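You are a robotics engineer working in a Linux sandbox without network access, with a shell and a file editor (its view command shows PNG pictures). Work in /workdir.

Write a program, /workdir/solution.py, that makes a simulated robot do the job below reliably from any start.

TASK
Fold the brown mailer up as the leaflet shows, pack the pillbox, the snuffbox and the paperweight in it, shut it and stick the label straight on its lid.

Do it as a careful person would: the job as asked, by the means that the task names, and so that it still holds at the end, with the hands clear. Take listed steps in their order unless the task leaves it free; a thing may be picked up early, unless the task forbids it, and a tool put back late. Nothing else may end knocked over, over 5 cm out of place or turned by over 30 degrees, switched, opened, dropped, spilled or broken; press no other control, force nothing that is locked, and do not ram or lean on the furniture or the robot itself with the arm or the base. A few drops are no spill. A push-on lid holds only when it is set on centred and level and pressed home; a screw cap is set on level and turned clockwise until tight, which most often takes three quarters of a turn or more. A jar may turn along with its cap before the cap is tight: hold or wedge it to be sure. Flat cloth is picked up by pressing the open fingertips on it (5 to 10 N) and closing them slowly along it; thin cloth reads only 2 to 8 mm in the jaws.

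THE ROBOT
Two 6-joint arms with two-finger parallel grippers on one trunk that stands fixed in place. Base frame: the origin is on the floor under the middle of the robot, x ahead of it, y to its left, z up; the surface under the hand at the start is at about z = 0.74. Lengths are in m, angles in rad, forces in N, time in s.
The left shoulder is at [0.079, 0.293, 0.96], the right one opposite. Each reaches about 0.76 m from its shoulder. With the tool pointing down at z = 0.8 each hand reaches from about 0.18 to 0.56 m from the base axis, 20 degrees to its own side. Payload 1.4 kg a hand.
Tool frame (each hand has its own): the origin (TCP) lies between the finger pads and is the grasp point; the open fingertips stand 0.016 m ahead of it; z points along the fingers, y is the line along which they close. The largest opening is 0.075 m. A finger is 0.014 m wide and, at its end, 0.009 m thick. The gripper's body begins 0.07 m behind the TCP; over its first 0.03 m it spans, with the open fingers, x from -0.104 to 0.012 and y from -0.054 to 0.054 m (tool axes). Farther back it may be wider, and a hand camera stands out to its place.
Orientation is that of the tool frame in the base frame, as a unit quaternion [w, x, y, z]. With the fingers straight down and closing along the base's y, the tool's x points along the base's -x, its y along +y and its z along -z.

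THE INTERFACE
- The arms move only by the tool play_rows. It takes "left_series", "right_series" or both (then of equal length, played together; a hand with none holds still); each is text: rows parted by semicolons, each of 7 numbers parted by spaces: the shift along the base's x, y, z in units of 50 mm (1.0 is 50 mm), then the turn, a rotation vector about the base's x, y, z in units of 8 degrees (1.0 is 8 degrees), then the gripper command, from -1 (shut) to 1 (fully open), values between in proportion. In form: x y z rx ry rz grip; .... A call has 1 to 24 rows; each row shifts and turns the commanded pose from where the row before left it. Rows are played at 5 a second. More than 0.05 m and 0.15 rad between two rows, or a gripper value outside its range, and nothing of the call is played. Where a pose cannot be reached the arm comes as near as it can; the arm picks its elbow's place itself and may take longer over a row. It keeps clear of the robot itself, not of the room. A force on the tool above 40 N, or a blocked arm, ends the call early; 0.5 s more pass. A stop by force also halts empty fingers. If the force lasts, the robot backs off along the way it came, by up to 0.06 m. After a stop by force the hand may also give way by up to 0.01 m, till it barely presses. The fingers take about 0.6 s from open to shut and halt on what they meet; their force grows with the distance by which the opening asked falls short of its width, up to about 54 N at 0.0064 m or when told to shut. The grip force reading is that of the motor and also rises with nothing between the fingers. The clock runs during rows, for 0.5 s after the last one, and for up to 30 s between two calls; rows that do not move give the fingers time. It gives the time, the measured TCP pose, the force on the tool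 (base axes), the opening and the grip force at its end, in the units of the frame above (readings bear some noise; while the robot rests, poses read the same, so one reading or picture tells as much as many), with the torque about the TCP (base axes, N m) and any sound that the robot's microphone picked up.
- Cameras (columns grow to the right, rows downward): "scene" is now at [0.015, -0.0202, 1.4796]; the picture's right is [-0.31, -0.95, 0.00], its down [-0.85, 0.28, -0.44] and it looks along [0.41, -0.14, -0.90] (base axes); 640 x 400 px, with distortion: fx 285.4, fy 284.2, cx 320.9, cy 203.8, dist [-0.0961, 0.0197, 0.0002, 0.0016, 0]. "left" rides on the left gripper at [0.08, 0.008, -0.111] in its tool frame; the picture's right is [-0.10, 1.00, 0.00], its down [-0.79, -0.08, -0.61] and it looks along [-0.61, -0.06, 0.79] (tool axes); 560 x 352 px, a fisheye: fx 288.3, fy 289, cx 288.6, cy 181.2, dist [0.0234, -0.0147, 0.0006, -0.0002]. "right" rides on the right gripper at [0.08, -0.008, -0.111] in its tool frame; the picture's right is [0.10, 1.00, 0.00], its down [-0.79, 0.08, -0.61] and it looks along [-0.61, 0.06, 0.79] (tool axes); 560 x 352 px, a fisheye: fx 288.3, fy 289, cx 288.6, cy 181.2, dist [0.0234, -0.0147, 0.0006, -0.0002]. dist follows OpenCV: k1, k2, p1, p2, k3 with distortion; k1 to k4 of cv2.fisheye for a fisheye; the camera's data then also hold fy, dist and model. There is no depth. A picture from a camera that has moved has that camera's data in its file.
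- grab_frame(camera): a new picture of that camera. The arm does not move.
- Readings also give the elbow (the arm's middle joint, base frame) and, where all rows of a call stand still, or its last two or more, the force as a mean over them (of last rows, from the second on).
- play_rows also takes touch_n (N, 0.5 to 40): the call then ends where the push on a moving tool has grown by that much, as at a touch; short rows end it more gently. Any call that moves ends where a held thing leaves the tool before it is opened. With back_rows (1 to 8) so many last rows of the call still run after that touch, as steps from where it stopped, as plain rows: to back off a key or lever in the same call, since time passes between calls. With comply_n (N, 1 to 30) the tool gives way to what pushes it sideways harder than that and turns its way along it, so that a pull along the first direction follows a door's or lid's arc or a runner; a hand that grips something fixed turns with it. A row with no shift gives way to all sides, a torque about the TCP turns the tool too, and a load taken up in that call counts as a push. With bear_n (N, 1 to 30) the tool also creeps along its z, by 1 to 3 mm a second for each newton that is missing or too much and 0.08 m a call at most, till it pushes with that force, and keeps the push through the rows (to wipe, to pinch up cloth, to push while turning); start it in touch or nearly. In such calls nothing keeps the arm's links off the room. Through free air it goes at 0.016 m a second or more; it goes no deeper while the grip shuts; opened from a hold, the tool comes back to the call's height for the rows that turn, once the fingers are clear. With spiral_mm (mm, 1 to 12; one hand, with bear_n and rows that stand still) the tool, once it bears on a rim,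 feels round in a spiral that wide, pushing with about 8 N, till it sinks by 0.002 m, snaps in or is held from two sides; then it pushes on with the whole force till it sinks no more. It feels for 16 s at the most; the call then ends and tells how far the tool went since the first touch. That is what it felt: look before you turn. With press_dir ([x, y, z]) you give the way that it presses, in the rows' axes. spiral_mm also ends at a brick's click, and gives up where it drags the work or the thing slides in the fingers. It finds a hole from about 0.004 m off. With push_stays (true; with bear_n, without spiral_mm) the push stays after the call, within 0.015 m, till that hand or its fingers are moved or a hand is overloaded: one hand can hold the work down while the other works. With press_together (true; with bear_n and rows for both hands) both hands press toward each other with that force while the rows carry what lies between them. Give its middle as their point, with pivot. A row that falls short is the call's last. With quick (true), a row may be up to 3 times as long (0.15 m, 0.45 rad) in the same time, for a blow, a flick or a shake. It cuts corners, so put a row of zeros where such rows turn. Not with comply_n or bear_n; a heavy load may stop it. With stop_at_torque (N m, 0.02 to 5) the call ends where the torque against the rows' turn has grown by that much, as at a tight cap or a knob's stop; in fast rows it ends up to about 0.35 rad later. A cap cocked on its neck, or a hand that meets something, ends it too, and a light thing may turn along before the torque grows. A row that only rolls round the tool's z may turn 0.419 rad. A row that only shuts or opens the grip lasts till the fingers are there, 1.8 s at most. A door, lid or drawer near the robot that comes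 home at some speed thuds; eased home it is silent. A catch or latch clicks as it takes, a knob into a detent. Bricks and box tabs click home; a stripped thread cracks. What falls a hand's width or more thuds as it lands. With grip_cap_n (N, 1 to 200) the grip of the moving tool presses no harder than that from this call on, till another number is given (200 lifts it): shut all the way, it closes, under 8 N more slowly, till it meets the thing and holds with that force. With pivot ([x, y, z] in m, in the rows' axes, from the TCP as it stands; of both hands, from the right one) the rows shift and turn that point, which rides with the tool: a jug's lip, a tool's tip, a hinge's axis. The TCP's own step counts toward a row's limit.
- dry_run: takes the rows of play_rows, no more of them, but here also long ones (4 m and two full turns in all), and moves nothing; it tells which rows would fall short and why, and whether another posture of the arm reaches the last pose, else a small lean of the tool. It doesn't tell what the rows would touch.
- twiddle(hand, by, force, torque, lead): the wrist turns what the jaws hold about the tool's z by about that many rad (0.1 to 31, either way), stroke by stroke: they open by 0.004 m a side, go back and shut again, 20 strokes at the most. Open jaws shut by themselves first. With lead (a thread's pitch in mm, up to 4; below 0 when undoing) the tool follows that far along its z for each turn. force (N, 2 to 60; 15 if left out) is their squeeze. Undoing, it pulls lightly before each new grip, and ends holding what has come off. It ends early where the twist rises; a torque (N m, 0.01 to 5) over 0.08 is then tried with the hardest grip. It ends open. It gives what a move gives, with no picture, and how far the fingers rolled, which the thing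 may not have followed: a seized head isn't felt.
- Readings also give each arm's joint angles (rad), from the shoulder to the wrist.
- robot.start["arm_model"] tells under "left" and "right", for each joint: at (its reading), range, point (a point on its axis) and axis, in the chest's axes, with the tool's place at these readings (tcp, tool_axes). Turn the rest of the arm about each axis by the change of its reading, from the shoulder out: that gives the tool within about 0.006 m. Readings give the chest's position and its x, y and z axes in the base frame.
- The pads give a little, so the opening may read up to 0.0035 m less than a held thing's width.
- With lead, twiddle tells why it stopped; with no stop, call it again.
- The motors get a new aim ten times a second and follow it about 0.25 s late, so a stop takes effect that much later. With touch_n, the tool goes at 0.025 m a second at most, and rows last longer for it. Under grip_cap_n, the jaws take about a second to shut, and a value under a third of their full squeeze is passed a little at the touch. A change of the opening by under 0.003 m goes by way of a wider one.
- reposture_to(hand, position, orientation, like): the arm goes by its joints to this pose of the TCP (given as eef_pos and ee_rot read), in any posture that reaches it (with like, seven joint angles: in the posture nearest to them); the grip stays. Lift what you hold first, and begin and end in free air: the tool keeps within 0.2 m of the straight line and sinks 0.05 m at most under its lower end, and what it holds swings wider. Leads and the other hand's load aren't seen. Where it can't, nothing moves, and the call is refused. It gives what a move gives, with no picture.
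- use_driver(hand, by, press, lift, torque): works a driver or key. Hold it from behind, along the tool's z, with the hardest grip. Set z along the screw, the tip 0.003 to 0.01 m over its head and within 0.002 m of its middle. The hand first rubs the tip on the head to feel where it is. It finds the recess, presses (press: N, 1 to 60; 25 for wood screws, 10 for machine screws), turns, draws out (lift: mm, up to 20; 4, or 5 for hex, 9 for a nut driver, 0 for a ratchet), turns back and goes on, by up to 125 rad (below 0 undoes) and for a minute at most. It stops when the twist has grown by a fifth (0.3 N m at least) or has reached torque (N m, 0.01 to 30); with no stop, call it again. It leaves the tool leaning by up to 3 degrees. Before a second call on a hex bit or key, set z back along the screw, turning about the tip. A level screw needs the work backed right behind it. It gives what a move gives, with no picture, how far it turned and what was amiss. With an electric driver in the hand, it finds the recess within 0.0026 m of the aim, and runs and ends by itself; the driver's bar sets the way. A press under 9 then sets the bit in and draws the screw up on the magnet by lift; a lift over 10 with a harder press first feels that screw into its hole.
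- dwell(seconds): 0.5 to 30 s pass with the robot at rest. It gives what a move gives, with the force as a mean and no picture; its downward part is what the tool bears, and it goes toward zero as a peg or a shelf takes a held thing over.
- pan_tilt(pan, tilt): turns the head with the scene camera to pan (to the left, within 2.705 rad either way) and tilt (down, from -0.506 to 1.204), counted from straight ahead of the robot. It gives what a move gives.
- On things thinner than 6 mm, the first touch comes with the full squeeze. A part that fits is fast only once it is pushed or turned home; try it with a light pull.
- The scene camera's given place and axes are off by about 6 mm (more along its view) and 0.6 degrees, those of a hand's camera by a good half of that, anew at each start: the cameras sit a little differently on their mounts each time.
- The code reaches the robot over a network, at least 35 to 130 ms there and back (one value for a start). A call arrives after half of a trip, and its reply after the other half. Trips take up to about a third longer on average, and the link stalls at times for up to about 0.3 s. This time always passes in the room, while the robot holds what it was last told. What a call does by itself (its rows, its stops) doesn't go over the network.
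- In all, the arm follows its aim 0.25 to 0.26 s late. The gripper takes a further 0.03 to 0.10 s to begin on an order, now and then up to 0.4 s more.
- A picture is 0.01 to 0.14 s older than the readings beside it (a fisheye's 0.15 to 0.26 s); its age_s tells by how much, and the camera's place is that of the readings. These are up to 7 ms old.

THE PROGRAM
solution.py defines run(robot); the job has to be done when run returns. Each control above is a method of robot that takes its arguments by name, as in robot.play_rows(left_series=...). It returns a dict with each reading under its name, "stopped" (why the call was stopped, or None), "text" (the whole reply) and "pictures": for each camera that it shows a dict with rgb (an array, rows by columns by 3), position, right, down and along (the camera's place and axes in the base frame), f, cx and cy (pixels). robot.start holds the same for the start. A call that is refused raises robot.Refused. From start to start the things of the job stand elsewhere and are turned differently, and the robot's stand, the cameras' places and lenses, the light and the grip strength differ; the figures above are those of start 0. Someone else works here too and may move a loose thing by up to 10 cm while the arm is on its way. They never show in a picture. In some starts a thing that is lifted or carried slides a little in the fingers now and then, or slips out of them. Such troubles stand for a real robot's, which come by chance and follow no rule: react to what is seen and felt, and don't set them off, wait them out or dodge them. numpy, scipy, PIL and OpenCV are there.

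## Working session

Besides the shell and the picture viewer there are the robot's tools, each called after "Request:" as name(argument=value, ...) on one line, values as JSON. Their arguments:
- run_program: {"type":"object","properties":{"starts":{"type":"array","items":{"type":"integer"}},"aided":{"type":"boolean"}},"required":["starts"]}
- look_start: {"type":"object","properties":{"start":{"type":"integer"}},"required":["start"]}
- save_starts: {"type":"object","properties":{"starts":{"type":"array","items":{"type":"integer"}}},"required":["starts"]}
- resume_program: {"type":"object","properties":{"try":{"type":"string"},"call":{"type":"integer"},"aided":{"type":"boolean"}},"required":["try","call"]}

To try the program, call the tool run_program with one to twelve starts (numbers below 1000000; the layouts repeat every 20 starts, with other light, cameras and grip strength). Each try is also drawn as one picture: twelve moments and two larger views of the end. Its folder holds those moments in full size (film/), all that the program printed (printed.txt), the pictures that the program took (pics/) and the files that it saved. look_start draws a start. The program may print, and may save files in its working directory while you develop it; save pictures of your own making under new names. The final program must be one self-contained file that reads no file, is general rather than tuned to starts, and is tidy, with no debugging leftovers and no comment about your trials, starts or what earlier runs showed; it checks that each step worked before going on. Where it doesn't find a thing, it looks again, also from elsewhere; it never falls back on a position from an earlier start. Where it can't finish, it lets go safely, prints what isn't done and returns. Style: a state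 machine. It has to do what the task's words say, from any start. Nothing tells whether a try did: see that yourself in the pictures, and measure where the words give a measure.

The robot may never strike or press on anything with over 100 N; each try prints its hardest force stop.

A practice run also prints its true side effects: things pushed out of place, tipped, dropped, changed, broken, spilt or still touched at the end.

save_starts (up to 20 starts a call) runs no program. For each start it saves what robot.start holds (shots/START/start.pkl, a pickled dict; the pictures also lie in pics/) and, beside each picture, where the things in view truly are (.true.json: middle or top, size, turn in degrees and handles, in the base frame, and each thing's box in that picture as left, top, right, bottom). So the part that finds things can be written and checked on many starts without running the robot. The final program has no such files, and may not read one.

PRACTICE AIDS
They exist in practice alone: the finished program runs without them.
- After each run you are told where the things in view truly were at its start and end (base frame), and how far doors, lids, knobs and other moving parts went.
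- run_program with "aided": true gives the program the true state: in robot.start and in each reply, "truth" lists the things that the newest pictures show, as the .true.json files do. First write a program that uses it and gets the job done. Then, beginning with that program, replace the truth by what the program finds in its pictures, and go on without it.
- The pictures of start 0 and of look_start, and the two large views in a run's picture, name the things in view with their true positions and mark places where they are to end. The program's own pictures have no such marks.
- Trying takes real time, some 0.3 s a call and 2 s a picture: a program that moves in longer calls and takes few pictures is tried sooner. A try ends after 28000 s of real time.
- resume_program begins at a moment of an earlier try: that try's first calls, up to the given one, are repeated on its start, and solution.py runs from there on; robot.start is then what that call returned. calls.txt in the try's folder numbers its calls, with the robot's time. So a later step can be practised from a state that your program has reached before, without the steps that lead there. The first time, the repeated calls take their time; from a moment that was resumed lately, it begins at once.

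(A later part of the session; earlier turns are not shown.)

```bash
cd /workdir; cat src/a_base.py src/b_rig.py
```

```text
"""Fold a roll-end mailer, pack three things in it, shut it and label it."""
import re
from collections import namedtuple

import cv2
import numpy as np
from scipy.ndimage import gaussian_filter, map_coordinates
from scipy.optimize import least_squares
from scipy.spatial.transform import Rotation

TABLE_Z = 0.74
MM = 0.001
HANDS = ('left', 'right')
SIDE = {'left': 1, 'right': -1}
OTHER = {'left': 'right', 'right': 'left'}
EX, EY, EZ = np.eye(3)


class Failure(Exception):
    """A step that could not be done."""


# ---------------------------------------------------------------- geometry

def unit(v):
    v = np.asarray(v, float)
    return v / np.linalg.norm(v, axis=-1, keepdims=True)


def turn(vector):
    """Rotation matrix of a rotation vector."""
    return cv2.Rodrigues(np.asarray(vector, float))[0]


def turn_vector(matrix):
    return Rotation.from_matrix(matrix).as_rotvec()


def about(axis, degrees):
    return turn(np.asarray(axis, float) * np.radians(degrees))


def sind(degrees):
    return np.sin(np.radians(degrees))


def cosd(degrees):
    return np.cos(np.radians(degrees))


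def wrap(degrees, period=360.0):
    return (degrees + period / 2) % period - period / 2


class Pose:
    """A rigid placement: position p and axes R (columns)."""

    def __init__(self, p=(0, 0, 0), R=np.eye(3)):
        self.p = np.array(p, float)
        self.R = np.array(R, float)

    @classmethod
    def level(cls, x, y, yaw, z=TABLE_Z):
        return cls((x, y, z), about(EZ, yaw))

    @property
    def yaw(self):
        return float(np.degrees(np.arctan2(self.R[1, 0], self.R[0, 0])))

    def __mul__(self, other):
        return Pose(self.p + self.R @ other.p, self.R @ other.R)

    def inverse(self):
        return Pose(-self.R.T @ self.p, self.R.T)

    def apply(self, points):
        return np.asarray(points, float) @ self.R.T + self.p

    def local(self, points):
        return (np.asarray(points, float) - self.p) @ self.R

    def nudged(self, step):
        """Shifted by step[:3] and turned by step[3:], both in the outer axes."""
        return Pose(self.p + step[:3], turn(step[3:6]) @ self.R)

    def shifted(self, shift):
        return Pose(self.p + shift, self.R)

    def step_to(self, other):
        return np.r_[other.p - self.p, turn_vector(other.R @ self.R.T)]


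DOWN = np.diag([-1.0, 1.0, -1.0])


def attitude(yaw=0.0, lean=0.0, towards=0.0):
    """Tool axes: fingers down, turned by yaw, then the hand leaned over towards a bearing."""
    return about((-sind(towards), cosd(towards), 0), lean) @ about(EZ, yaw) @ DOWN


# -------------------------------------------------------------------- arms

JOINTS = [0, 1, 3, 4, 5, 6]
TIP = Pose((0, 0, 0.016))
OPENING = 0.075
LINK_MASS = np.array([1.3, 1.0, 0.5, 0.4, 0.7])
JOINT_FLEX = np.array([0, 0.0005, 0, 0.009, 0.004, 0])
JOINT_PLAY = np.array([0, 0, 0, 0.0011, 0.002, 0.0008])
ERROR_SPREAD = np.r_[[0.015] * 3, [0.015] * 3, 0.02, 0.015, 0.015, 0.07, 0.035, 0.035, [0.001] * 3, [0.005] * 3]


class Arm:
    """One arm's kinematics, as read and as it really is. All poses are those of the fingertips."""

    def __init__(self, hand, start):
        model, chest = start['arm_model'][hand], np.array(start['chest position'])
        self.hand = hand
        self.home = np.array(model['at'])[JOINTS]
        self.limits = np.array(model['range'])[JOINTS]
        self.points = np.array(model['point'])[JOINTS] + chest
        self.axes = unit(np.array(model['axis'])[JOINTS])
        axes = Rotation.from_matrix(np.array(model['tool_axes']).T).as_matrix()
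        self.home_tip = Pose(np.array(model['tcp']) + chest, axes) * TIP
        self.given_mount = self.home_tip.inverse() * picture_pose(start['pictures'][hand])
        self.mount = self.given_mount
        self.errors = np.zeros(len(ERROR_SPREAD))
        self.sightings = []

    def chain(self, q):
        """Tip pose, joint points and joint axes of the ideal arm."""
        R, t = np.eye(3), np.zeros(3)
        points, axes = np.empty((6, 3)), np.empty((6, 3))
        for j in range(6):
            points[j], axes[j] = R @ self.points[j] + t, R @ self.axes[j]
            R = R @ turn(self.axes[j] * (q[j] - self.home[j]))
            t = points[j] - R @ self.points[j]
        return Pose(t, R) * self.home_tip, points, axes

    def read_pose(self, q):
        return self.chain(q)[0]

    def sag(self, q):
        """How far the joints give under the arm's own weight."""
        tip, points, axes = self.chain(q)
        centres = np.vstack([(points[1:-1] + points[2:]) / 2, tip.apply((-0.04, 0, -0.126))])
        torque = np.zeros(6)
        for j in range(1, 6):
            lever = LINK_MASS[j - 1:] @ (centres[j - 1:] - points[j])
            torque[j] = 9.81 * (axes[j, 1] * lever[0] - axes[j, 0] * lever[1])
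        return JOINT_FLEX * torque + JOINT_PLAY * np.tanh(torque / 0.05)

    def true_pose(self, q, errors=None, sag=None):
        e = self.errors if errors is None else errors
        tilt = turn(e[3:6])
        base = Pose(e[:3] + self.points[0] - tilt @ self.points[0], tilt)
        sag = self.sag(q) if sag is None else sag
        return base * self.read_pose(q + e[6:12] + sag) * Pose(e[12:15], turn(e[15:18]))

    def solve(self, goal, q, true=True, margin=0.02):
        """Joint readings that put the tip at the goal, and what is left over (m)."""
        q = np.array(q, float)
        weight = np.array([1, 1, 1, 0.15, 0.15, 0.15])
        for _ in range(40):
            tip, points, axes = self.chain(q)
            miss = (self.true_pose(q) if true else tip).step_to(goal) * weight
            if np.linalg.norm(miss) < 2e-5:
                break
            J = np.vstack([np.cross(axes, tip.p - points).T, 0.15 * axes.T])
            step = np.linalg.solve(J.T @ J + 1e-5 * np.eye(6), J.T @ miss)
            step *= min(1.0, 0.4 / np.abs(step).max())
            q = np.clip(q + step, self.limits[:, 0] + margin, self.limits[:, 1] - margin)
        return q, float(np.linalg.norm(miss))

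    def calibrate(self):
        """Fit the arm's errors to all camera poses that were measured so far."""
        sags = [self.sag(q) for q, _, _ in self.sightings]

        def residuals(errors):
            parts = [errors / ERROR_SPREAD]
            for (q, camera, weight), sag in zip(self.sightings, sags):
                parts.append(weight @ camera.step_to(self.true_pose(q, errors, sag) * self.mount))
            return np.concatenate(parts)

        fit = least_squares(residuals, self.errors, x_scale=ERROR_SPREAD, max_nfev=8)
        self.errors = fit.x
        return np.sqrt(np.mean(fit.fun[len(ERROR_SPREAD):].reshape(-1, 6) ** 2, axis=1))


# ----------------------------------------------------------------- cameras

def picture_pose(picture):
    axes = np.array([picture['right'], picture['down'], picture['along']]).T
    return Pose(picture['position'], Rotation.from_matrix(axes).as_matrix())


class View:
    """A picture with its lens and the pose of its camera."""

    def __init__(self, picture, pose, name):
        self.rgb = np.asarray(picture['rgb'])
        self.height, self.width = self.rgb.shape[:2]
        self.focal = np.array([picture['f'], picture.get('fy', picture['f'])], float)
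        self.centre = np.array([picture['cx'], picture['cy']], float) - 0.5
        self.dist = np.array(picture.get('dist', np.zeros(5)), float)
        self.fisheye = picture.get('model') == 'fisheye'
        self.pose, self.name = pose, name
        self.hidden = np.zeros((self.height, self.width), bool)
        smooth = gaussian_filter(self.rgb.astype(np.float32), (0.5, 0.5, 0))
        self.light = smooth.sum(axis=2) + 12
        self.warmth = smooth[..., 0] - smooth[..., 1]
        self.red = self.warmth / self.light
        self.yellow = (smooth[..., 1] - smooth[..., 2]) / self.light
        self.card = (self.red > 0.025) & (self.red < 0.17) & (self.yellow > 0.03) & (self.yellow < 0.2)
        self.table = (self.red < -0.05) & (self.yellow < 0.13)

    def project(self, points, pose=None):
        X = (pose or self.pose).local(points)
        d = self.dist
        if self.fisheye:
            r = np.hypot(X[..., 0], X[..., 1]) + 1e-12
            angle = np.arctan2(r, X[..., 2])
            a2 = angle * angle
            xy = X[..., :2] * (angle * (1 + a2 * (d[0] + a2 * (d[1] + a2 * (d[2] + a2 * d[3])))) / r)[..., None]
        else:
            z = np.maximum(X[..., 2], 1e-3)
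            a, b = X[..., 0] / z, X[..., 1] / z
            r2 = np.minimum(a * a + b * b, 4)
            k = 1 + r2 * (d[0] + r2 * (d[1] + r2 * d[4]))
            xy = np.stack([a * k + 2 * d[2] * a * b + d[3] * (r2 + 2 * a * a),
                           b * k + d[2] * (r2 + 2 * b * b) + 2 * d[3] * a * b], axis=-1)
        return xy * self.focal + self.centre

    def rays(self, pixels):
        K = np.array([[self.focal[0], 0, self.centre[0]], [0, self.focal[1], self.centre[1]], [0, 0, 1]])
        undistort = cv2.fisheye.undistortPoints if self.fisheye else cv2.undistortPoints
        xy = undistort(np.asarray(pixels, float).reshape(-1, 1, 2), K, self.dist).reshape(-1, 2)
        return unit(np.c_[xy, np.ones(len(xy))]) @ self.pose.R.T

    def on_level(self, pixels, z):
        """Where the rays of these pixels meet the level plane at height z."""
        rays = self.rays(pixels)
        return self.pose.p + rays * ((z - self.pose.p[2]) / rays[:, 2])[:, None]

    def sample(self, image, pixels, outside=0.0):
        return map_coordinates(np.asarray(image, np.float32), [pixels[..., 1], pixels[..., 0]], order=1, cval=outside)

    def normals(self, points, tangents, pose=None):
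        """Pixels of edge points, and the unit normals of their edges in the picture."""
        pixels = self.project(points, pose)
        along = self.project(points + 1e-4 * tangents, pose) - pixels
        along /= np.linalg.norm(along, axis=1, keepdims=True) + 1e-12
        return pixels, np.c_[along[:, 1], -along[:, 0]]


def finger_outline():
    """Points and tangents of the open fingers' outline as a hand's own camera sees it."""
    corner, knee = np.array([5.1, 3.5, 0]), np.array([7.1, 5.6, -21])
    edges = [(corner, knee, np.linspace(0.2, 0.9, 12)),
             (corner * (1, 0, 1), corner, np.linspace(0.35, 0.65, 4)),
             (np.array([-29.4, 0, -34]), np.array([-8, 0, -4]), np.linspace(0, 1, 12))]
    points = np.vstack([a + t[:, None] * (b - a) for a, b, t in edges]) * MM + (0, OPENING / 2, 0)
    tangents = np.vstack([np.tile(unit(b - a), (len(t), 1)) for a, b, t in edges])
    return np.vstack([points, points * (1, -1, 1)]), np.vstack([tangents, tangents * (-1, 1, -1)])


def fit_mount(views, given):
    """The camera's real place on its hand, from where the dark open fingers show in its pictures."""
    view = views[0]
    contrast = np.mean([v.rgb.mean(axis=2) + 2.0 * np.ptp(v.rgb, axis=2) for v in views], axis=0)
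    contrast = gaussian_filter(contrast, 0.6)
    points, tangents = finger_outline()
    _, normals = view.normals(points, tangents, given)

    def score(step):
        pixels = view.project(points, given.nudged(step))
        rise = view.sample(contrast, pixels + 2 * normals) - view.sample(contrast, pixels - 2 * normals)
        return np.clip(rise, -30, 30).sum()

    step = max((np.r_[given.R @ (a, b, c) * MM, 0, 0, 0] for a in np.arange(-9, 9.1, 1)
                for b in np.arange(-9, 9.1, 1.5) for c in np.arange(-15, 15.1, 3)), key=score)
    spread = np.r_[[0.004] * 3, [0.005] * 3]
    for reach in (4, 3, 2):
        pixels, normals = view.normals(points, tangents, given.nudged(step))
        offsets = np.arange(-reach - 1, reach + 1.01, 0.25)
        profile = view.sample(contrast, pixels[:, None] + offsets[:, None] * normals[:, None])
        rise = profile[:, 8:] - profile[:, :-8]
        found = pixels + normals * offsets[rise.argmax(axis=1) + 4][:, None]
        weight = (rise.max(axis=1) > 8) / 0.7
        step = least_squares(
            lambda s: np.r_[((view.project(points, given.nudged(s)) - found) * normals).sum(axis=1) * weight, s / spread],
            step, loss='soft_l1', x_scale=spread).x
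    return given.nudged(step)


# ------------------------------------------------------------------ motion

ROW_TIME = 0.2
ROWS_PER_CALL = 24
JOINT_STIFFNESS = np.array([80, 80, 80, 10, 14, 10.0])
JOINT_DRAG = np.array([0.004, 0.005, 0.004, 0.005, 0.005, 0.004])
MOST_LEAD = 0.22
NO_PUSH = np.zeros(6)

Leg = namedtuple('Leg', 'pose gap push', defaults=(None, None))
Row = namedtuple('Row', 'joints gap push')


class Rig:
    """Moves the two hands through true poses and takes pictures with true camera poses.

    The joints are soft, so a wanted push is turned into a command that lies beyond the wanted place.
    """

    def __init__(self, robot):
        self.robot = robot
        self.reply = robot.start
        self.arms = {hand: Arm(hand, robot.start) for hand in HANDS}
        self.row = {hand: Row(self.arms[hand].home, OPENING, NO_PUSH) for hand in HANDS}
        self.command = {hand: self.arms[hand].home for hand in HANDS}
        self.heading = {hand: np.zeros(6) for hand in HANDS}
        self.scene_error = Pose()
        self.clicks = 0

    def joints(self, hand):
        arm = self.arms[hand]
        w, x, y, z = self.reply[hand + '_ee_rot']
        tip = Pose(self.reply[hand + '_eef_pos'], Rotation.from_quat([x, y, z, w]).as_matrix()) * TIP
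        return arm.solve(tip, np.array(self.reply[hand + '_joint angles'])[JOINTS], true=False, margin=-0.1)[0]

    def tip(self, hand):
        """Where the fingertips are."""
        return self.arms[hand].true_pose(self.joints(hand))

    def aimed(self, hand):
        """Where the fingertips are meant to be."""
        return self.arms[hand].true_pose(self.row[hand].joints)

    def opening(self, hand):
        return self.reply[hand + '_finger_gap']

    def line(self, hand, legs, speed=0.08, spin=35.0, after=None, least=1):
        """Rows along straight legs, each a Pose or a Leg."""
        arm, last, rows = self.arms[hand], after or self.row[hand], []
        here = arm.true_pose(last.joints)
        for leg in legs:
            goal, gap, push = leg if isinstance(leg, Leg) else Leg(leg)
            goal = goal or here
            gap = last.gap if gap is None else gap
            push = last.push if push is None else np.asarray(push, float)
            step, q = here.step_to(goal), last.joints
            seconds = max(np.linalg.norm(step[:3]) / speed, np.degrees(np.linalg.norm(step[3:])) / spin,
                          np.linalg.norm(push[:3] - last.push[:3]) / 20)
            count = max(least, int(np.ceil(seconds / ROW_TIME - 1e-6)))
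            for share in np.arange(1, count + 1) / count:
                q, miss = arm.solve(here.nudged(step * share), q)
                if miss > 0.002:
                    raise Failure(f'the {hand} hand cannot reach {goal.p.round(3)}')
                rows.append(Row(q, last.gap + (gap - last.gap) * share, last.push + (push - last.push) * share))
            here, last = goal, rows[-1]
        return rows

    def together(self, legs, speed=0.08):
        """Rows for {hand: legs} in which the hands end each leg at the same time."""
        rows = {hand: [self.row[hand]] for hand in legs}
        for pair in zip(*legs.values()):
            count = max(len(self.line(hand, [leg], speed, after=rows[hand][-1])) for hand, leg in zip(legs, pair))
            for hand, leg in zip(legs, pair):
                rows[hand] += self.line(hand, [leg], speed, after=rows[hand][-1], least=count)
        return {hand: rows[hand][1:] for hand in legs}

    def swing(self, hand, goal, gap=None, after=None):
        """Rows that take the hand to the goal by turning all joints evenly."""
        arm, before = self.arms[hand], after or self.row[hand]
        first = before.joints
        last, miss = arm.solve(goal, first)
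        if miss > 0.002:
            last, miss = arm.solve(goal, arm.home)
        if miss > 0.002:
            raise Failure(f'the {hand} hand cannot reach {goal.p.round(3)}')
        poses = [arm.read_pose(first + (last - first) * t) for t in np.linspace(0, 1, 9)]
        steps = np.array([a.step_to(b) for a, b in zip(poses, poses[1:])]) * 8
        count = int(max(np.linalg.norm(steps[:, :3], axis=1).max() / 0.035,
                        np.linalg.norm(steps[:, 3:], axis=1).max() / 0.12)) + 1
        gap = before.gap if gap is None else gap
        return [Row(first + (last - first) * k / count, gap, NO_PUSH) for k in range(1, count + 1)]

    def steps(self, hand, rows):
        """The joint commands for the rows, and the steps of the tool pose and gripper commands that give them."""
        arm, commands, steps = self.arms[hand], [], []
        for row in rows:
            tip, points, axes = arm.chain(row.joints)
            self.heading[hand] = np.clip(self.heading[hand] + (row.joints - self.row[hand].joints) / 0.003, -1, 1)
            lead = np.c_[np.cross(axes, tip.p - points), axes] @ row.push / JOINT_STIFFNESS
            command = row.joints + lead / max(1.0, np.abs(lead).max() / MOST_LEAD) + self.heading[hand] * JOINT_DRAG
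            here, there = (arm.read_pose(q) * TIP.inverse() for q in (self.command[hand], command))
            steps.append(np.r_[here.step_to(there), np.clip(2 * row.gap / OPENING - 1, -1, 1)])
            commands.append(command)
            self.row[hand], self.command[hand] = row, command
        return commands, steps

    def play(self, rows, carrying=False, **options):
        """Play {hand: rows} together. Tells whether all of them were played.

        The robot stops when something leaves a hand; unless that hand was carrying it, the rows go on.
        """
        length = max(len(r) for r in rows.values())
        rows = {hand: r + [r[-1]] * (length - len(r)) for hand, r in rows.items()}
        commands, steps = zip(*(self.steps(hand, r) for hand, r in rows.items()))
        steps = np.array(steps)
        size = np.maximum(np.linalg.norm(steps[..., :3], axis=2) / 0.048, np.linalg.norm(steps[..., 3:6], axis=2) / 0.145)
        parts = size.max(axis=0).astype(int) + 1
        steps[..., :6] /= parts[:, None] * np.repeat([0.05, np.radians(8)], 3)
        steps, source = np.repeat(steps, parts, axis=1), np.repeat(np.arange(length), parts)
        for first in range(0, steps.shape[1], ROWS_PER_CALL):
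            series = {hand + '_series': '; '.join(' '.join(f'{n:.5f}' for n in step) for step in part)
                      for hand, part in zip(rows, steps[:, first:first + ROWS_PER_CALL])}
            self.reply = self.robot.play_rows(**series, **options)
            self.clicks += 'click' in self.reply['text']
            short = re.search(r'out of reach.*?row (\d+)', self.reply['text'])
            if self.reply['stopped']:
                left = re.search(r'row (\d+).*left the tool', self.reply['stopped'])
                idle = {hand: [self.row[hand]] for hand in HANDS if self.row[hand].push.any()}
                for hand in HANDS:
                    self.settle(hand)
                if left and not carrying:
                    last = source[first + int(left.group(1)) - 1]
                    return self.play(idle | {hand: r[min(last + 1, length - 1):] for hand, r in rows.items()}, length - last < 2, **options)
                return False
            if short:
                last = source[first + int(short.group(1)) - 1]
                for hand, command in zip(rows, commands):
                    self.row[hand], self.command[hand] = rows[hand][last], command[last]
                return False
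        return True

    def settle(self, hand):
        """After a stop, command the pose that the hand has, so that the command is known again."""
        q = self.command[hand] = self.joints(hand)
        self.row[hand] = Row(q, self.row[hand].gap, NO_PUSH)
        try:
            self.reply = self.robot.reposture_to(hand=hand, position=self.reply[hand + '_eef_pos'], orientation=self.reply[hand + '_ee_rot'],
                                                 like=self.reply[hand + '_joint angles'])
        except self.robot.Refused as e:
            print('refused',e)

    def move(self, hand, legs, speed=0.08, spin=35.0, **options):
        return self.play({hand: self.line(hand, legs, speed, spin)}, **options)

    def grip(self, hand, gap, **options):
        return self.play({hand: [self.row[hand]._replace(gap=gap)]}, **options)

    def look(self, camera):
        picture = self.robot.grab_frame(camera=camera)['pictures'][camera]
        given = picture_pose(picture)
        if camera == 'scene':
            return View(picture, given * self.scene_error, camera)
        arm = self.arms[camera]
        q = arm.solve(given * arm.given_mount.inverse(), self.joints(camera), true=False, margin=-0.1)[0]
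        view = View(picture, arm.true_pose(q) * arm.mount, camera)
        view.joints = q
        return view
```

```bash
cd /workdir; cat src/c0_model.py src/c_blank.py src/d_calib.py src/e_moves.py src/f_walls.py
```

```text
# -------------------------------------------------------------- the mailer

# The mailer's frame lies under the middle of its floor: u towards the lid, v to the left, z up.
CARD = 2.8
WALL_U, LID_U, TUCK_U = 51.5, 106.1, 206.1
EAR_V, WING_V, OUTER_V, TOP_V, INNER_V, TIP_V = 94.9, 87.0, 98.4, 153.3, 160.1, 213.9

Panel = namedtuple('Panel', 'parent hinge axis outline')


def make_panels():
    """Each panel as it lies in the flat blank (mm); a positive angle folds it up."""
    def mirrored(half):
        return half + [(u, -v) for u, v in half[::-1]]

    panels = {
        'floor': (None, (0, 0), EX, mirrored([(WALL_U, OUTER_V), (-WALL_U, OUTER_V)])),
        'front': ('floor', (-WALL_U, 0), EY, mirrored([(-WALL_U, EAR_V), (-106.7, EAR_V)])),
        'back': ('floor', (WALL_U, 0), -EY, mirrored([(LID_U, EAR_V), (WALL_U, EAR_V)])),
        'lid': ('back', (LID_U, 0), -EY, mirrored([(TUCK_U, WING_V), (LID_U, WING_V)])),
        'tuck': ('lid', (TUCK_U, 0), -EY, mirrored([(256.2, 61), (250, 77), (235, 82.9), (TUCK_U, 82.9)]))}
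    ear = [(104.5, EAR_V), (103.6, 118.7), (88.6, 142.9), (55, 142.9), (55, EAR_V)]
    sided = {
        'front ear': ('front', EAR_V, [(-u, v) for u, v in ear[::-1]]),
        'back ear': ('back', EAR_V, ear),
        'wing': ('lid', WING_V, [(200, WING_V), (184.5, 133.6), (152.3, 133.6), (132.4, 121.2), (116, 105), (108.5, WING_V)]),
        'outer': ('floor', OUTER_V, [(52.9, OUTER_V), (52.9, TOP_V), (-52.9, TOP_V), (-52.9, OUTER_V)]),
        'top': ('outer', TOP_V, [(49, TOP_V), (49, INNER_V), (-49, INNER_V), (-49, TOP_V)]),
        'inner': ('top', INNER_V, [(48.9, INNER_V), (46.3, TIP_V), (-46.3, TIP_V), (-48.9, INNER_V)])}
    for hand, side in SIDE.items():
        for name, (parent, hinge, outline) in sided.items():
            parent = f'{hand} {parent}' if parent in sided else parent
            panels[f'{hand} {name}'] = (parent, (0, side * hinge), side * EX, [(u, side * v) for u, v in outline[::side]])
    return {name: Panel(parent, np.r_[hinge, CARD / 2] * MM, axis, np.c_[outline, [CARD / 2] * len(outline)] * MM)
            for name, (parent, hinge, axis, outline) in panels.items()}


PANELS = make_panels()


def panel_poses(box, angles):
    """For each panel, the placement that takes it from the flat blank to where it is."""
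    poses = {None: box}
    for name, panel in PANELS.items():
        R = about(panel.axis, angles.get(name, 0.0))
        poses[name] = poses[panel.parent] * Pose(panel.hinge - R @ panel.hinge, R)
    del poses[None]
    return poses


# ---------------------------------------------------------- the flat blank


BLANK_EDGES = [[(256.2, 0), (256.2, 61)], [(235, 82.9), (211, 82.9)],
               [(198.9, 91), (184.5, 133.6), (152.3, 133.6), (132.4, 121.2)],
               [(104.5, 99), (103.6, 118.7), (88.6, 142.9), (58, 142.9)],
               [(48.9, 158), (46.3, 213.9), (13, 213.9)], [(-13, 213.9), (-46.3, 213.9), (-48.9, 158)],
               [(-58, 142.9), (-88.6, 142.9), (-103.6, 118.7), (-104.5, 99)], [(-106.7, 93), (-106.7, 13)]]
BLANK_HALF = [(256, 68), (242, 83), (207, 85), (199, 88), (184, 134), (152, 134), (108, 96), (104, 119), (89, 143),
              (53, 143), (49, 154), (46, 214), (-46, 214), (-49, 154), (-53, 143), (-89, 143), (-104, 119), (-107, 95)]
BLANK_SHAPE = np.array(BLANK_HALF + [(u, -v) for u, v in BLANK_HALF[::-1]]) * MM


def blank_outline():
    """Points along the blank's cut edges, with their outward directions."""
    points, outward = [], []
    for chain in BLANK_EDGES:
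        chain = np.array(chain, float)
        for a, b in zip(chain, chain[1:]):
            count, along = int(np.linalg.norm(b - a) / 4), unit(b - a)
            for t in (np.arange(count) + 0.5) / count:
                u, v = a + t * (b - a)
                points += [(u, v, 0), (u, -v, 0)]
                outward += [(along[1], -along[0], 0), (along[1], along[0], 0)]
    return np.array(points) * MM, np.array(outward)


def search_blank(view, around, reach, yaws):
    """The level pose near `around` at which the blank's shape fits the picture best, and how well."""
    cell, half = 0.003, 0.29
    size = int(2 * half / cell)
    ticks = np.arange(-reach - half, reach + half, cell)
    grid = np.stack([*np.meshgrid(around.p[0] + ticks, around.p[1] + ticks), np.full((len(ticks),) * 2, TABLE_Z)], -1)
    evidence = view.sample(view.card * 1.0 - view.table, view.project(grid))
    best = (-np.inf, None)
    for yaw in yaws:
        shape = np.zeros((size, size), np.uint8)
        corners = (BLANK_SHAPE @ about(EZ, yaw)[:2, :2].T + half) / cell
        cv2.fillPoly(shape, [np.round(corners * 8).astype(np.int32)], 1, shift=3)
        rim = cv2.dilate(shape, np.ones((17, 17), np.uint8))
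        scores = cv2.matchTemplate(evidence, 2.0 * shape.astype(np.float32) - rim, cv2.TM_CCORR) / rim.sum()
        _, score, _, (column, row) = cv2.minMaxLoc(scores)
        if score > best[0]:
            best = score, Pose.level(around.p[0] - reach + column * cell, around.p[1] - reach + row * cell, yaw)
    return best[1], best[0]


def card_edges(view, pixels, normals, reach):
    """Along each normal, the offset at which card gives way to table, and whether it does."""
    offsets = np.arange(-reach - 4, reach + 4.1, 0.5)
    spots = pixels[:, None] + offsets[:, None] * normals[:, None]
    warmth, red = view.sample(view.warmth, spots, np.nan), view.sample(view.red, spots, np.nan)
    fits = (red[:, :-12] > 0.025) & (red[:, :-12] < 0.17) & (red[:, 12:] < -0.05)
    strength = np.where(fits, warmth[:, 4:-8] - warmth[:, 8:-4] - 0.3 * np.abs(offsets[6:-6]), -np.inf)
    first = np.nan_to_num(strength, nan=-np.inf).argmax(axis=1)
    window = np.take_along_axis(warmth, first[:, None] + np.arange(13), axis=1)
    share = (window - window[:, -1:]) / np.maximum(window[:, :1] - window[:, -1:], 1)
    found = offsets[first] + 0.5 * (share.sum(axis=1) - 0.5)
    return found, fits.any(axis=1) & np.isfinite(found)


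def camera_from_blank(view, blank, camera, reaches=(12, 8, 5, 3, 3), spread=(0.02, 0.06)):
    """The camera's pose by the flat blank's outline, with the weight matrix of that measure."""
    points, outward = blank_outline()
    points, outward = blank.apply(points), outward @ blank.R.T
    facing = ((camera.p - points) * outward).sum(axis=1) > 0
    points[:, 2] += np.where(facing, 0.5 * MM, 2.1 * MM)
    step, spread = np.zeros(6), np.repeat(spread, 3)
    for reach in reaches:
        pose = camera.nudged(step)
        pixels, normals = view.normals(points, np.cross(outward, EZ), pose)
        normals *= np.sign(((view.project(points + MM * outward, pose) - pixels) * normals).sum(axis=1))[:, None]
        offsets, seen = card_edges(view, pixels, normals, reach)
        if seen.sum() < 70:
            return None, None
        found = (pixels + offsets[:, None] * normals)[seen]

        def residuals(s):
            misses = ((view.project(points[seen], camera.nudged(s)) - found) * normals[seen]).sum(axis=1)
            return np.r_[misses, s / spread * 0.5]

        fit = least_squares(residuals, step, loss='cauchy', f_scale=reach / 6, x_scale=spread)
        step = fit.x
    if np.median(np.abs(fit.fun[:-6])) > 0.4:
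        return None, None
    doubt = np.linalg.inv(fit.jac.T @ fit.jac / 0.25) + np.diag([0.0005] * 3 + [0.001] * 3) ** 2
    return camera.nudged(step), np.linalg.cholesky(np.linalg.inv(doubt)).T


# ------------------------------------------------------------- calibration

PARK = {'left': Pose((0.24, 0.40, 0.97), DOWN), 'right': Pose((0.24, -0.40, 0.97), DOWN)}
CALIBRATION_VIEWS = [(0, 0, 0, 0.30), (45, 25, -90, 0.27), (90, 0, 0, 0.29), (70, 30, 180, 0.25),
                     (0, 30, -90, 0.25), (-60, 30, -120, 0.26), (-70, 10, -90, 0.28), (20, 15, 150, 0.27)]


def looking_at(hand, target, yaw, lean, towards, distance):
    """The tip pose that has the target in its camera's view; angles are given for the right hand."""
    R = attitude(-SIDE[hand] * yaw, lean, -SIDE[hand] * towards)
    return Pose(target - R @ (np.array([-0.42, 0, 0.907]) * distance + (0.08, 0, -0.127)), R)


def calibrate_hand(rig, hand, blank):
    arm, views = rig.arms[hand], []
    target = blank.apply((0.05, 0.04 * SIDE[hand], 0))
    target[0] = max(target[0], 0.35)
    for spec in CALIBRATION_VIEWS:
        pose = looking_at(hand, target, *spec)
        pose.p[0] = max(pose.p[0], 0.28)
        rig.play({hand: rig.swing(hand, pose, OPENING)})
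        rig.grip(hand, OPENING)
        view = rig.look(hand)
        views.append(view)
        seen, _ = search_blank(view, blank, 0.045, blank.yaw + np.arange(-8, 9, 2))
        camera, weight = camera_from_blank(view, blank, blank * seen.inverse() * view.pose)
        if camera is not None:
            print(hand,spec,view.pose.step_to(camera)*1000)
            arm.sightings.append((view.joints, camera, weight))
            arm.calibrate()
    arm.mount = fit_mount(views, arm.given_mount)
    print(arm.given_mount.step_to(arm.mount)*1000, arm.calibrate(), arm.errors*1000)


# ------------------------------------------------------------ basic moves

class Side:
    """The mailer's frame as one hand sees it, in mm: u towards the lid, w out to that hand's side, z up.

    An attitude is (yaw, lean along u, lean along w), in degrees; yaw 90 has the hand's camera outwards.
    A fourth angle, if given, pitches the hand so placed towards the lid.
    """

    def __init__(self, box, hand):
        self.box, self.hand, self.sign = box, hand, SIDE[hand]

    def pose(self, point, att):
        yaw, ahead, out, pitch = (*att, 0)[:4]
        axes = attitude(-self.sign * yaw, np.hypot(ahead, out), np.degrees(np.arctan2(self.sign * out, ahead)))
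        return self.box * Pose(np.multiply(point, (MM, self.sign * MM, MM)), about(EY, pitch) @ axes)

    def vector(self, parts):
        return self.box.R @ np.multiply(parts, (1, self.sign, 1))

    def wrench(self, push, lever=(0, 0, 0)):
        """Force and torque at the tip point for a push that acts `lever` away from it."""
        return np.r_[self.vector(push), np.cross(self.vector(lever) * MM, self.vector(push))]

    def leg(self, point, att, push=(0, 0, 0), gap=None):
        return Leg(self.pose(point, att), None if gap is None else gap * MM, self.wrench(push))

    def reach(self, att, direction):
        """How far the shut, rounded fingertips stand out from the tip point in this direction."""
        x, y, z = self.pose((0, 0, 0), att).R.T @ self.vector(direction)
        return 2 * abs(x) + 4.5 * abs(y) + 3 * (1 - z)

    def local(self, point):
        return self.box.local(point) * (1, self.sign, 1) / MM


def tilted(yaw, lean):
    """The attitude of a hand that leans towards its camera, so that its two fingertips stay level."""
    return yaw, -lean * cosd(yaw), lean * sind(yaw)


def hold_down(rig, side, point, att, force=24.0, gap=0, height=70):
    """Press on the card with the fingertips."""
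    point, push = np.array(point, float), -force * EZ if np.isscalar(force) else force
    rows = rig.swing(side.hand, side.pose(point + height * EZ, att), gap * MM)
    rows += rig.line(side.hand, [side.leg(point + 12 * EZ, att)], after=rows[-1])
    rows += rig.line(side.hand, [side.leg(point, att), side.leg(point, att, push)], 0.04, after=rows[-1])
    return rig.play({side.hand: rows})


def let_up(rig, hand, shift):
    """Rows that take the push off and draw the hand back."""
    return rig.line(hand, [Leg(None, push=NO_PUSH), rig.aimed(hand).shifted(shift)], 0.12)


def stroke(rig, hand, legs, speed=0.06, spin=35.0):
    """Move one hand through legs while the other, if it holds the card down, takes up its sideways push."""
    rows = {hand: rig.line(hand, legs, speed, spin)}
    holder, before = rig.row[OTHER[hand]], rig.row[hand].push[:3]
    if holder.push[2] < -5:
        lever = rig.aimed(hand).p - rig.aimed(OTHER[hand]).p
        change = [row.push[:3] - before for row in rows[hand]]
        rows[OTHER[hand]] = [holder._replace(push=holder.push - np.r_[0.35 * c[:2], 0, 0, 0, 0.45 * np.cross(lever, c)[2]]) for c in change]
    return rig.play(rows)


def slide(rig, box, goal, u, w, z=-1):
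    """Clamp the mailer by two opposite edges or walls between the hands and slide it to the goal."""
    att, step, legs = (8, 0, 8 if z < 0 else 16), box.step_to(goal), {}
    count, down = 1 + int(abs(step[5]) / 0.15), -1.5 * EZ * (z < 0)
    for hand in HANDS:
        way = [Side(box.nudged(step * k / count), hand) for k in range(count + 1)]
        first, last = way[0], way[-1]
        clamps = [side.leg((u, w + 5, z), att, down - 5 * EY) for side in way]
        rubs = [np.r_[1.5 * unit(b.pose.p - a.pose.p + 1e-9), 0, 0, 0] for a, b in zip(clamps, clamps[1:])]
        legs[hand] = [first.leg((u, w + 15, z + 11), att), first.leg((u, w + 13, z), att, down), clamps[0]]
        legs[hand] += [clamp._replace(push=clamp.push + rub) for clamp, rub in zip(clamps, rubs[:1] + rubs)]
        legs[hand] += [clamps[-1], last.leg((u, w + 8, z + 1), att), last.leg((u, w + 18, z + 5), att), last.leg((u, w + 20, z + 61), att)]
    rig.play({hand: rig.swing(hand, Side(box, hand).pose((u, w + 15, z + 71), att), 0) for hand in HANDS})
    return rig.play(rig.together(legs, 0.05))


def shove(rig, box, goal):
    """Push the card away from the robot by the foot of its raised back wall."""
    att, first, last = (90, -38, 10), Side(box, 'right'), Side(goal, 'right')
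    foot = np.array([WALL_U - first.reach(att, EX), 0, 14])
    rows = rig.swing('right', first.pose(foot + (-50, 20, 70), att), 0)
    rows += rig.line('right', [first.pose(foot - 12 * EX, att)], after=rows[-1])
    rows += rig.line('right', [first.pose(foot, att), last.pose(foot, att)], 0.04, after=rows[-1])
    rows += rig.line('right', [last.pose(foot + (-50, 20, 70), att)], after=rows[-1])
    return rig.play({'right': rows})


# ------------------------------------------------- front and back walls

class Flap:
    """A flap in a Side's terms. Unfolded, it runs from the point `hinge` in the direction `out`; it folds towards `up`."""

    def __init__(self, hinge, out, radius, up=EZ, along=EY):
        self.hinge, self.out, self.radius = np.array(hinge, float), np.array(out, float), radius
        self.up, self.along = up, along

    def radial(self, angle):
        return self.out * cosd(angle) + self.up * sind(angle)

    def point(self, angle, radius=None, behind=0.0):
        """A point on the flap, by default on its edge, or a little behind its outer face."""
        return self.hinge + (radius or self.radius) * self.radial(angle) - behind * self.radial(angle + 90)

    def push(self, angle, bend, bite=0.0):
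        """A force from its parts round the hinge and towards it."""
        return bend * self.radial(angle + 90) - bite * self.radial(angle)


def ear_flap(wall, angle):
    """The ear of the front or back wall, with that wall at this angle."""
    way = 1 if wall == 'back' else -1
    wall = Flap((way * WALL_U, EAR_V, CARD / 2), way * EX, 55)
    return Flap(wall.hinge, EY, 48, wall.radial(angle + 90), wall.radial(angle))


def lift_edge(rig, side, flap, att, bite, bend, top, rest=0.0, roll=15, slant=0.0):
    """Push on a flap's cut edge with the side of a fingertip, carry the edge up by friction, and let it back."""
    att = np.array(att, float)
    foot = flap.point(rest) * (1, 1, 0) + side.reach(att, -flap.out) * flap.out + (side.reach(att, -EZ) - 1) * EZ
    stroke(rig, side.hand, [side.leg(foot + 8 * flap.out + 10 * EZ, att), side.leg(foot + 5 * flap.out, att, -1.5 * EZ),
                            side.leg(foot - 2 * flap.out, att, -3 * flap.out - 1.5 * EZ),
                            side.leg(foot, att, slant * EY - 0.85 * bite * flap.out - 1.5 * EZ)], 0.04)
    offset = side.local(rig.tip(side.hand).p) - flap.point(rest)
    print('  start', offset)
    angles = np.r_[rest + np.array([0, 4, 8, 13]), np.linspace(rest + 20, top, int((top - rest) / 10))]
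    legs = []
    for angle in angles:
        share = min((angle - rest) / 16, 1)
        push = flap.push(angle, bend * share, bite) + slant * cosd(angle) * EY
        legs.append(side.leg(flap.point(angle) + offset, att + np.r_[0, flap.out[:2]] * roll * share, push))
    stroke(rig, side.hand, legs)
    print('  top', side.local(rig.tip(side.hand).p), globals()['angles'](rig))
    back = np.linspace(top, 0.45 * top, 4)
    legs = [side.leg(flap.point(angle) + offset + k * 4 * flap.out, att) for k, angle in enumerate(back)]
    stroke(rig, side.hand, legs + [side.leg(flap.point(back[-1]) + offset + 28 * flap.out, att)], 0.1)


def press_over(rig, side, flap, way, rest, top, hold):
    """Hook a fingertip behind a raised flap, press the flap over to `top`, hold it there and let it back.

    The way gives, at some angles of the flap, the tip's (radius, distance behind the flap) and the hand's attitude.
    """
    def leg(angle, push=True, clear=0.0, wide=0.0):
        radius, behind, w, moment, bite, *att = (np.interp(angle, list(way), part) for part in zip(*way.values()))
        force = moment / (radius * MM) * np.clip((angle - rest) / 35, 0, 1)
        return side.leg(flap.point(angle, radius + wide, behind) + w * flap.along - clear * unit(flap.radial(angle + 90) * (1, 1, 0)), att, flap.push(angle, force, bite * force + 0.7) * push)

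    def drawn(pose):
        return pose * Pose((0, 0, -0.06))

    first = leg(rest, False, 14, 6).pose
    rows = rig.swing(side.hand, drawn(first), 0)
    rig.play({side.hand: rows + rig.line(side.hand, [first], after=rows[-1])})
    stroke(rig, side.hand, [leg(angle) for angle in np.linspace(rest, top, 2 + int((top - rest) / 10))])
    print('  top', side.local(rig.tip(side.hand).p), side.local(rig.aimed(side.hand).p), angles(rig))
    rig.robot.dwell(seconds=hold)
    legs = [leg(angle, False) for angle in np.linspace(top - 10, 100, 4)] + [leg(88, False, 3), leg(78, False, 8)]
    stroke(rig, side.hand, legs + [drawn(legs[-1].pose)], 0.1)


BACK_WAY = {10: (150, 17, 86, 0.33, 0.3, -70, 0, 30, 0),
            36: (137, 37, 84, 0.33, 0.3, -70, 0, 30, 0),
            60: (122, 30, 82, 0.33, 0.3, -70, 0, 30, 0),
            90: (105, 15, 76, 0.33, 0.6, -70, 6, 30, 0),
            108: (78, 9, 70, 0.33, 0.9, -70, 16, 32, 0),
            122: (56, 7, 66, 0.34, 0.9, -70, 16, 28, 0),
            135: (54, 6, 66, 0.38, 0.5, -70, 10, 20, 0),
            155: (54, 5, 66, 0.62, 0.3, -70, 0, 12, 0)}
FRONT_WAY = {44: (47, 15, -78, 0.33, 0.3, 70, 0, 41, -9),
             70: (41, 10, -78, 0.33, 0.3, 70, 0, 41, -12),
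             90: (39, 7, -78, 0.33, 0.3, 70, 0, 41, -15),
             132: (41, 6, -78, 0.38, 0.3, 70, 0, 41, -9),
             155: (42, 5, -78, 0.6, 0.2, 70, 0, 41, -6)}


def pinch_up_front(rig, box, back):
    """Tip the blank back by its lid, pinch the raised front wall and bend it up against the table."""
    tipper, pincher = Side(box, 'left'), Side(box, 'right')
    lid, att = Flap((WALL_U, 35, 1.4), EX, 118), (80, -38, 20)
    tips = [tipper.leg(lid.point(back - a, behind=-1.4 - tipper.reach(att, EX)), att) for a in (-10, 0, 8, 16, 23.5)]
    lean, gap, wall = 42, 50, Flap((-WALL_U, 65, 1.4), -EX, 16)
    jaws, across = (90, 0, 15, -lean), np.array([cosd(lean), 0, sind(lean)]) * gap / 2
    under = wall.point(90 - lean)
    before = under + (-52, 0, 8)
    rows = rig.swing('right', pincher.pose(before + across + (10, 20, 70), jaws), gap * MM)
    rig.play({'right': rows + rig.line('right', [pincher.leg(before + across, jaws)], after=rows[-1])})
    aside = tips[0].pose.shifted(tipper.vector((-15, 130, 20)) * MM)
    rows = rig.swing('left', aside, 0)
    rig.play({'left': rows + rig.line('left', tips[:1], 0.12, after=rows[-1])})
    rig.move('left', tips[1:], 0.04); st(rig,box,'tipped')
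    rig.move('right', [pincher.leg(under + across, jaws)], 0.04); st(rig,box,'under')

    def leg(angle, bend=1.0):
        return Leg(pincher.pose(wall.point(angle), jaws[:3] + (angle - 90,)), None,
                   pincher.wrench(-3.5 * bend * EZ, wall.hinge + 103 * EX - wall.point(angle)))

    rig.move('left', tips[-2:-1], 0.04)
    rig.move('right', [pincher.leg(under + across / 2, jaws, gap=gap / 2), leg(90 - lean)._replace(gap=0)], 0.02); st(rig,box,'pinched')
    rig.move('left', tips[-3::-1] + [aside], 0.12); rig.play({'left': rig.swing('left', PARK['left'])})
    rig.move('right', [leg(a) for a in (52, 60, 70, 80, 92)], 0.04, 25); st(rig,box,'up')
    rig.robot.dwell(seconds=3)
    rig.move('right', [leg(80, 0.5), leg(65, 0), leg(55, 0)], 0.04, 25); st(rig,box,'back')
    rig.grip('right', 0.02)
    rig.move('right', [pincher.pose(wall.point(55, 75) + 10 * EZ, jaws[:3] + (-35,))], 0.08); st(rig,box,'off')
```

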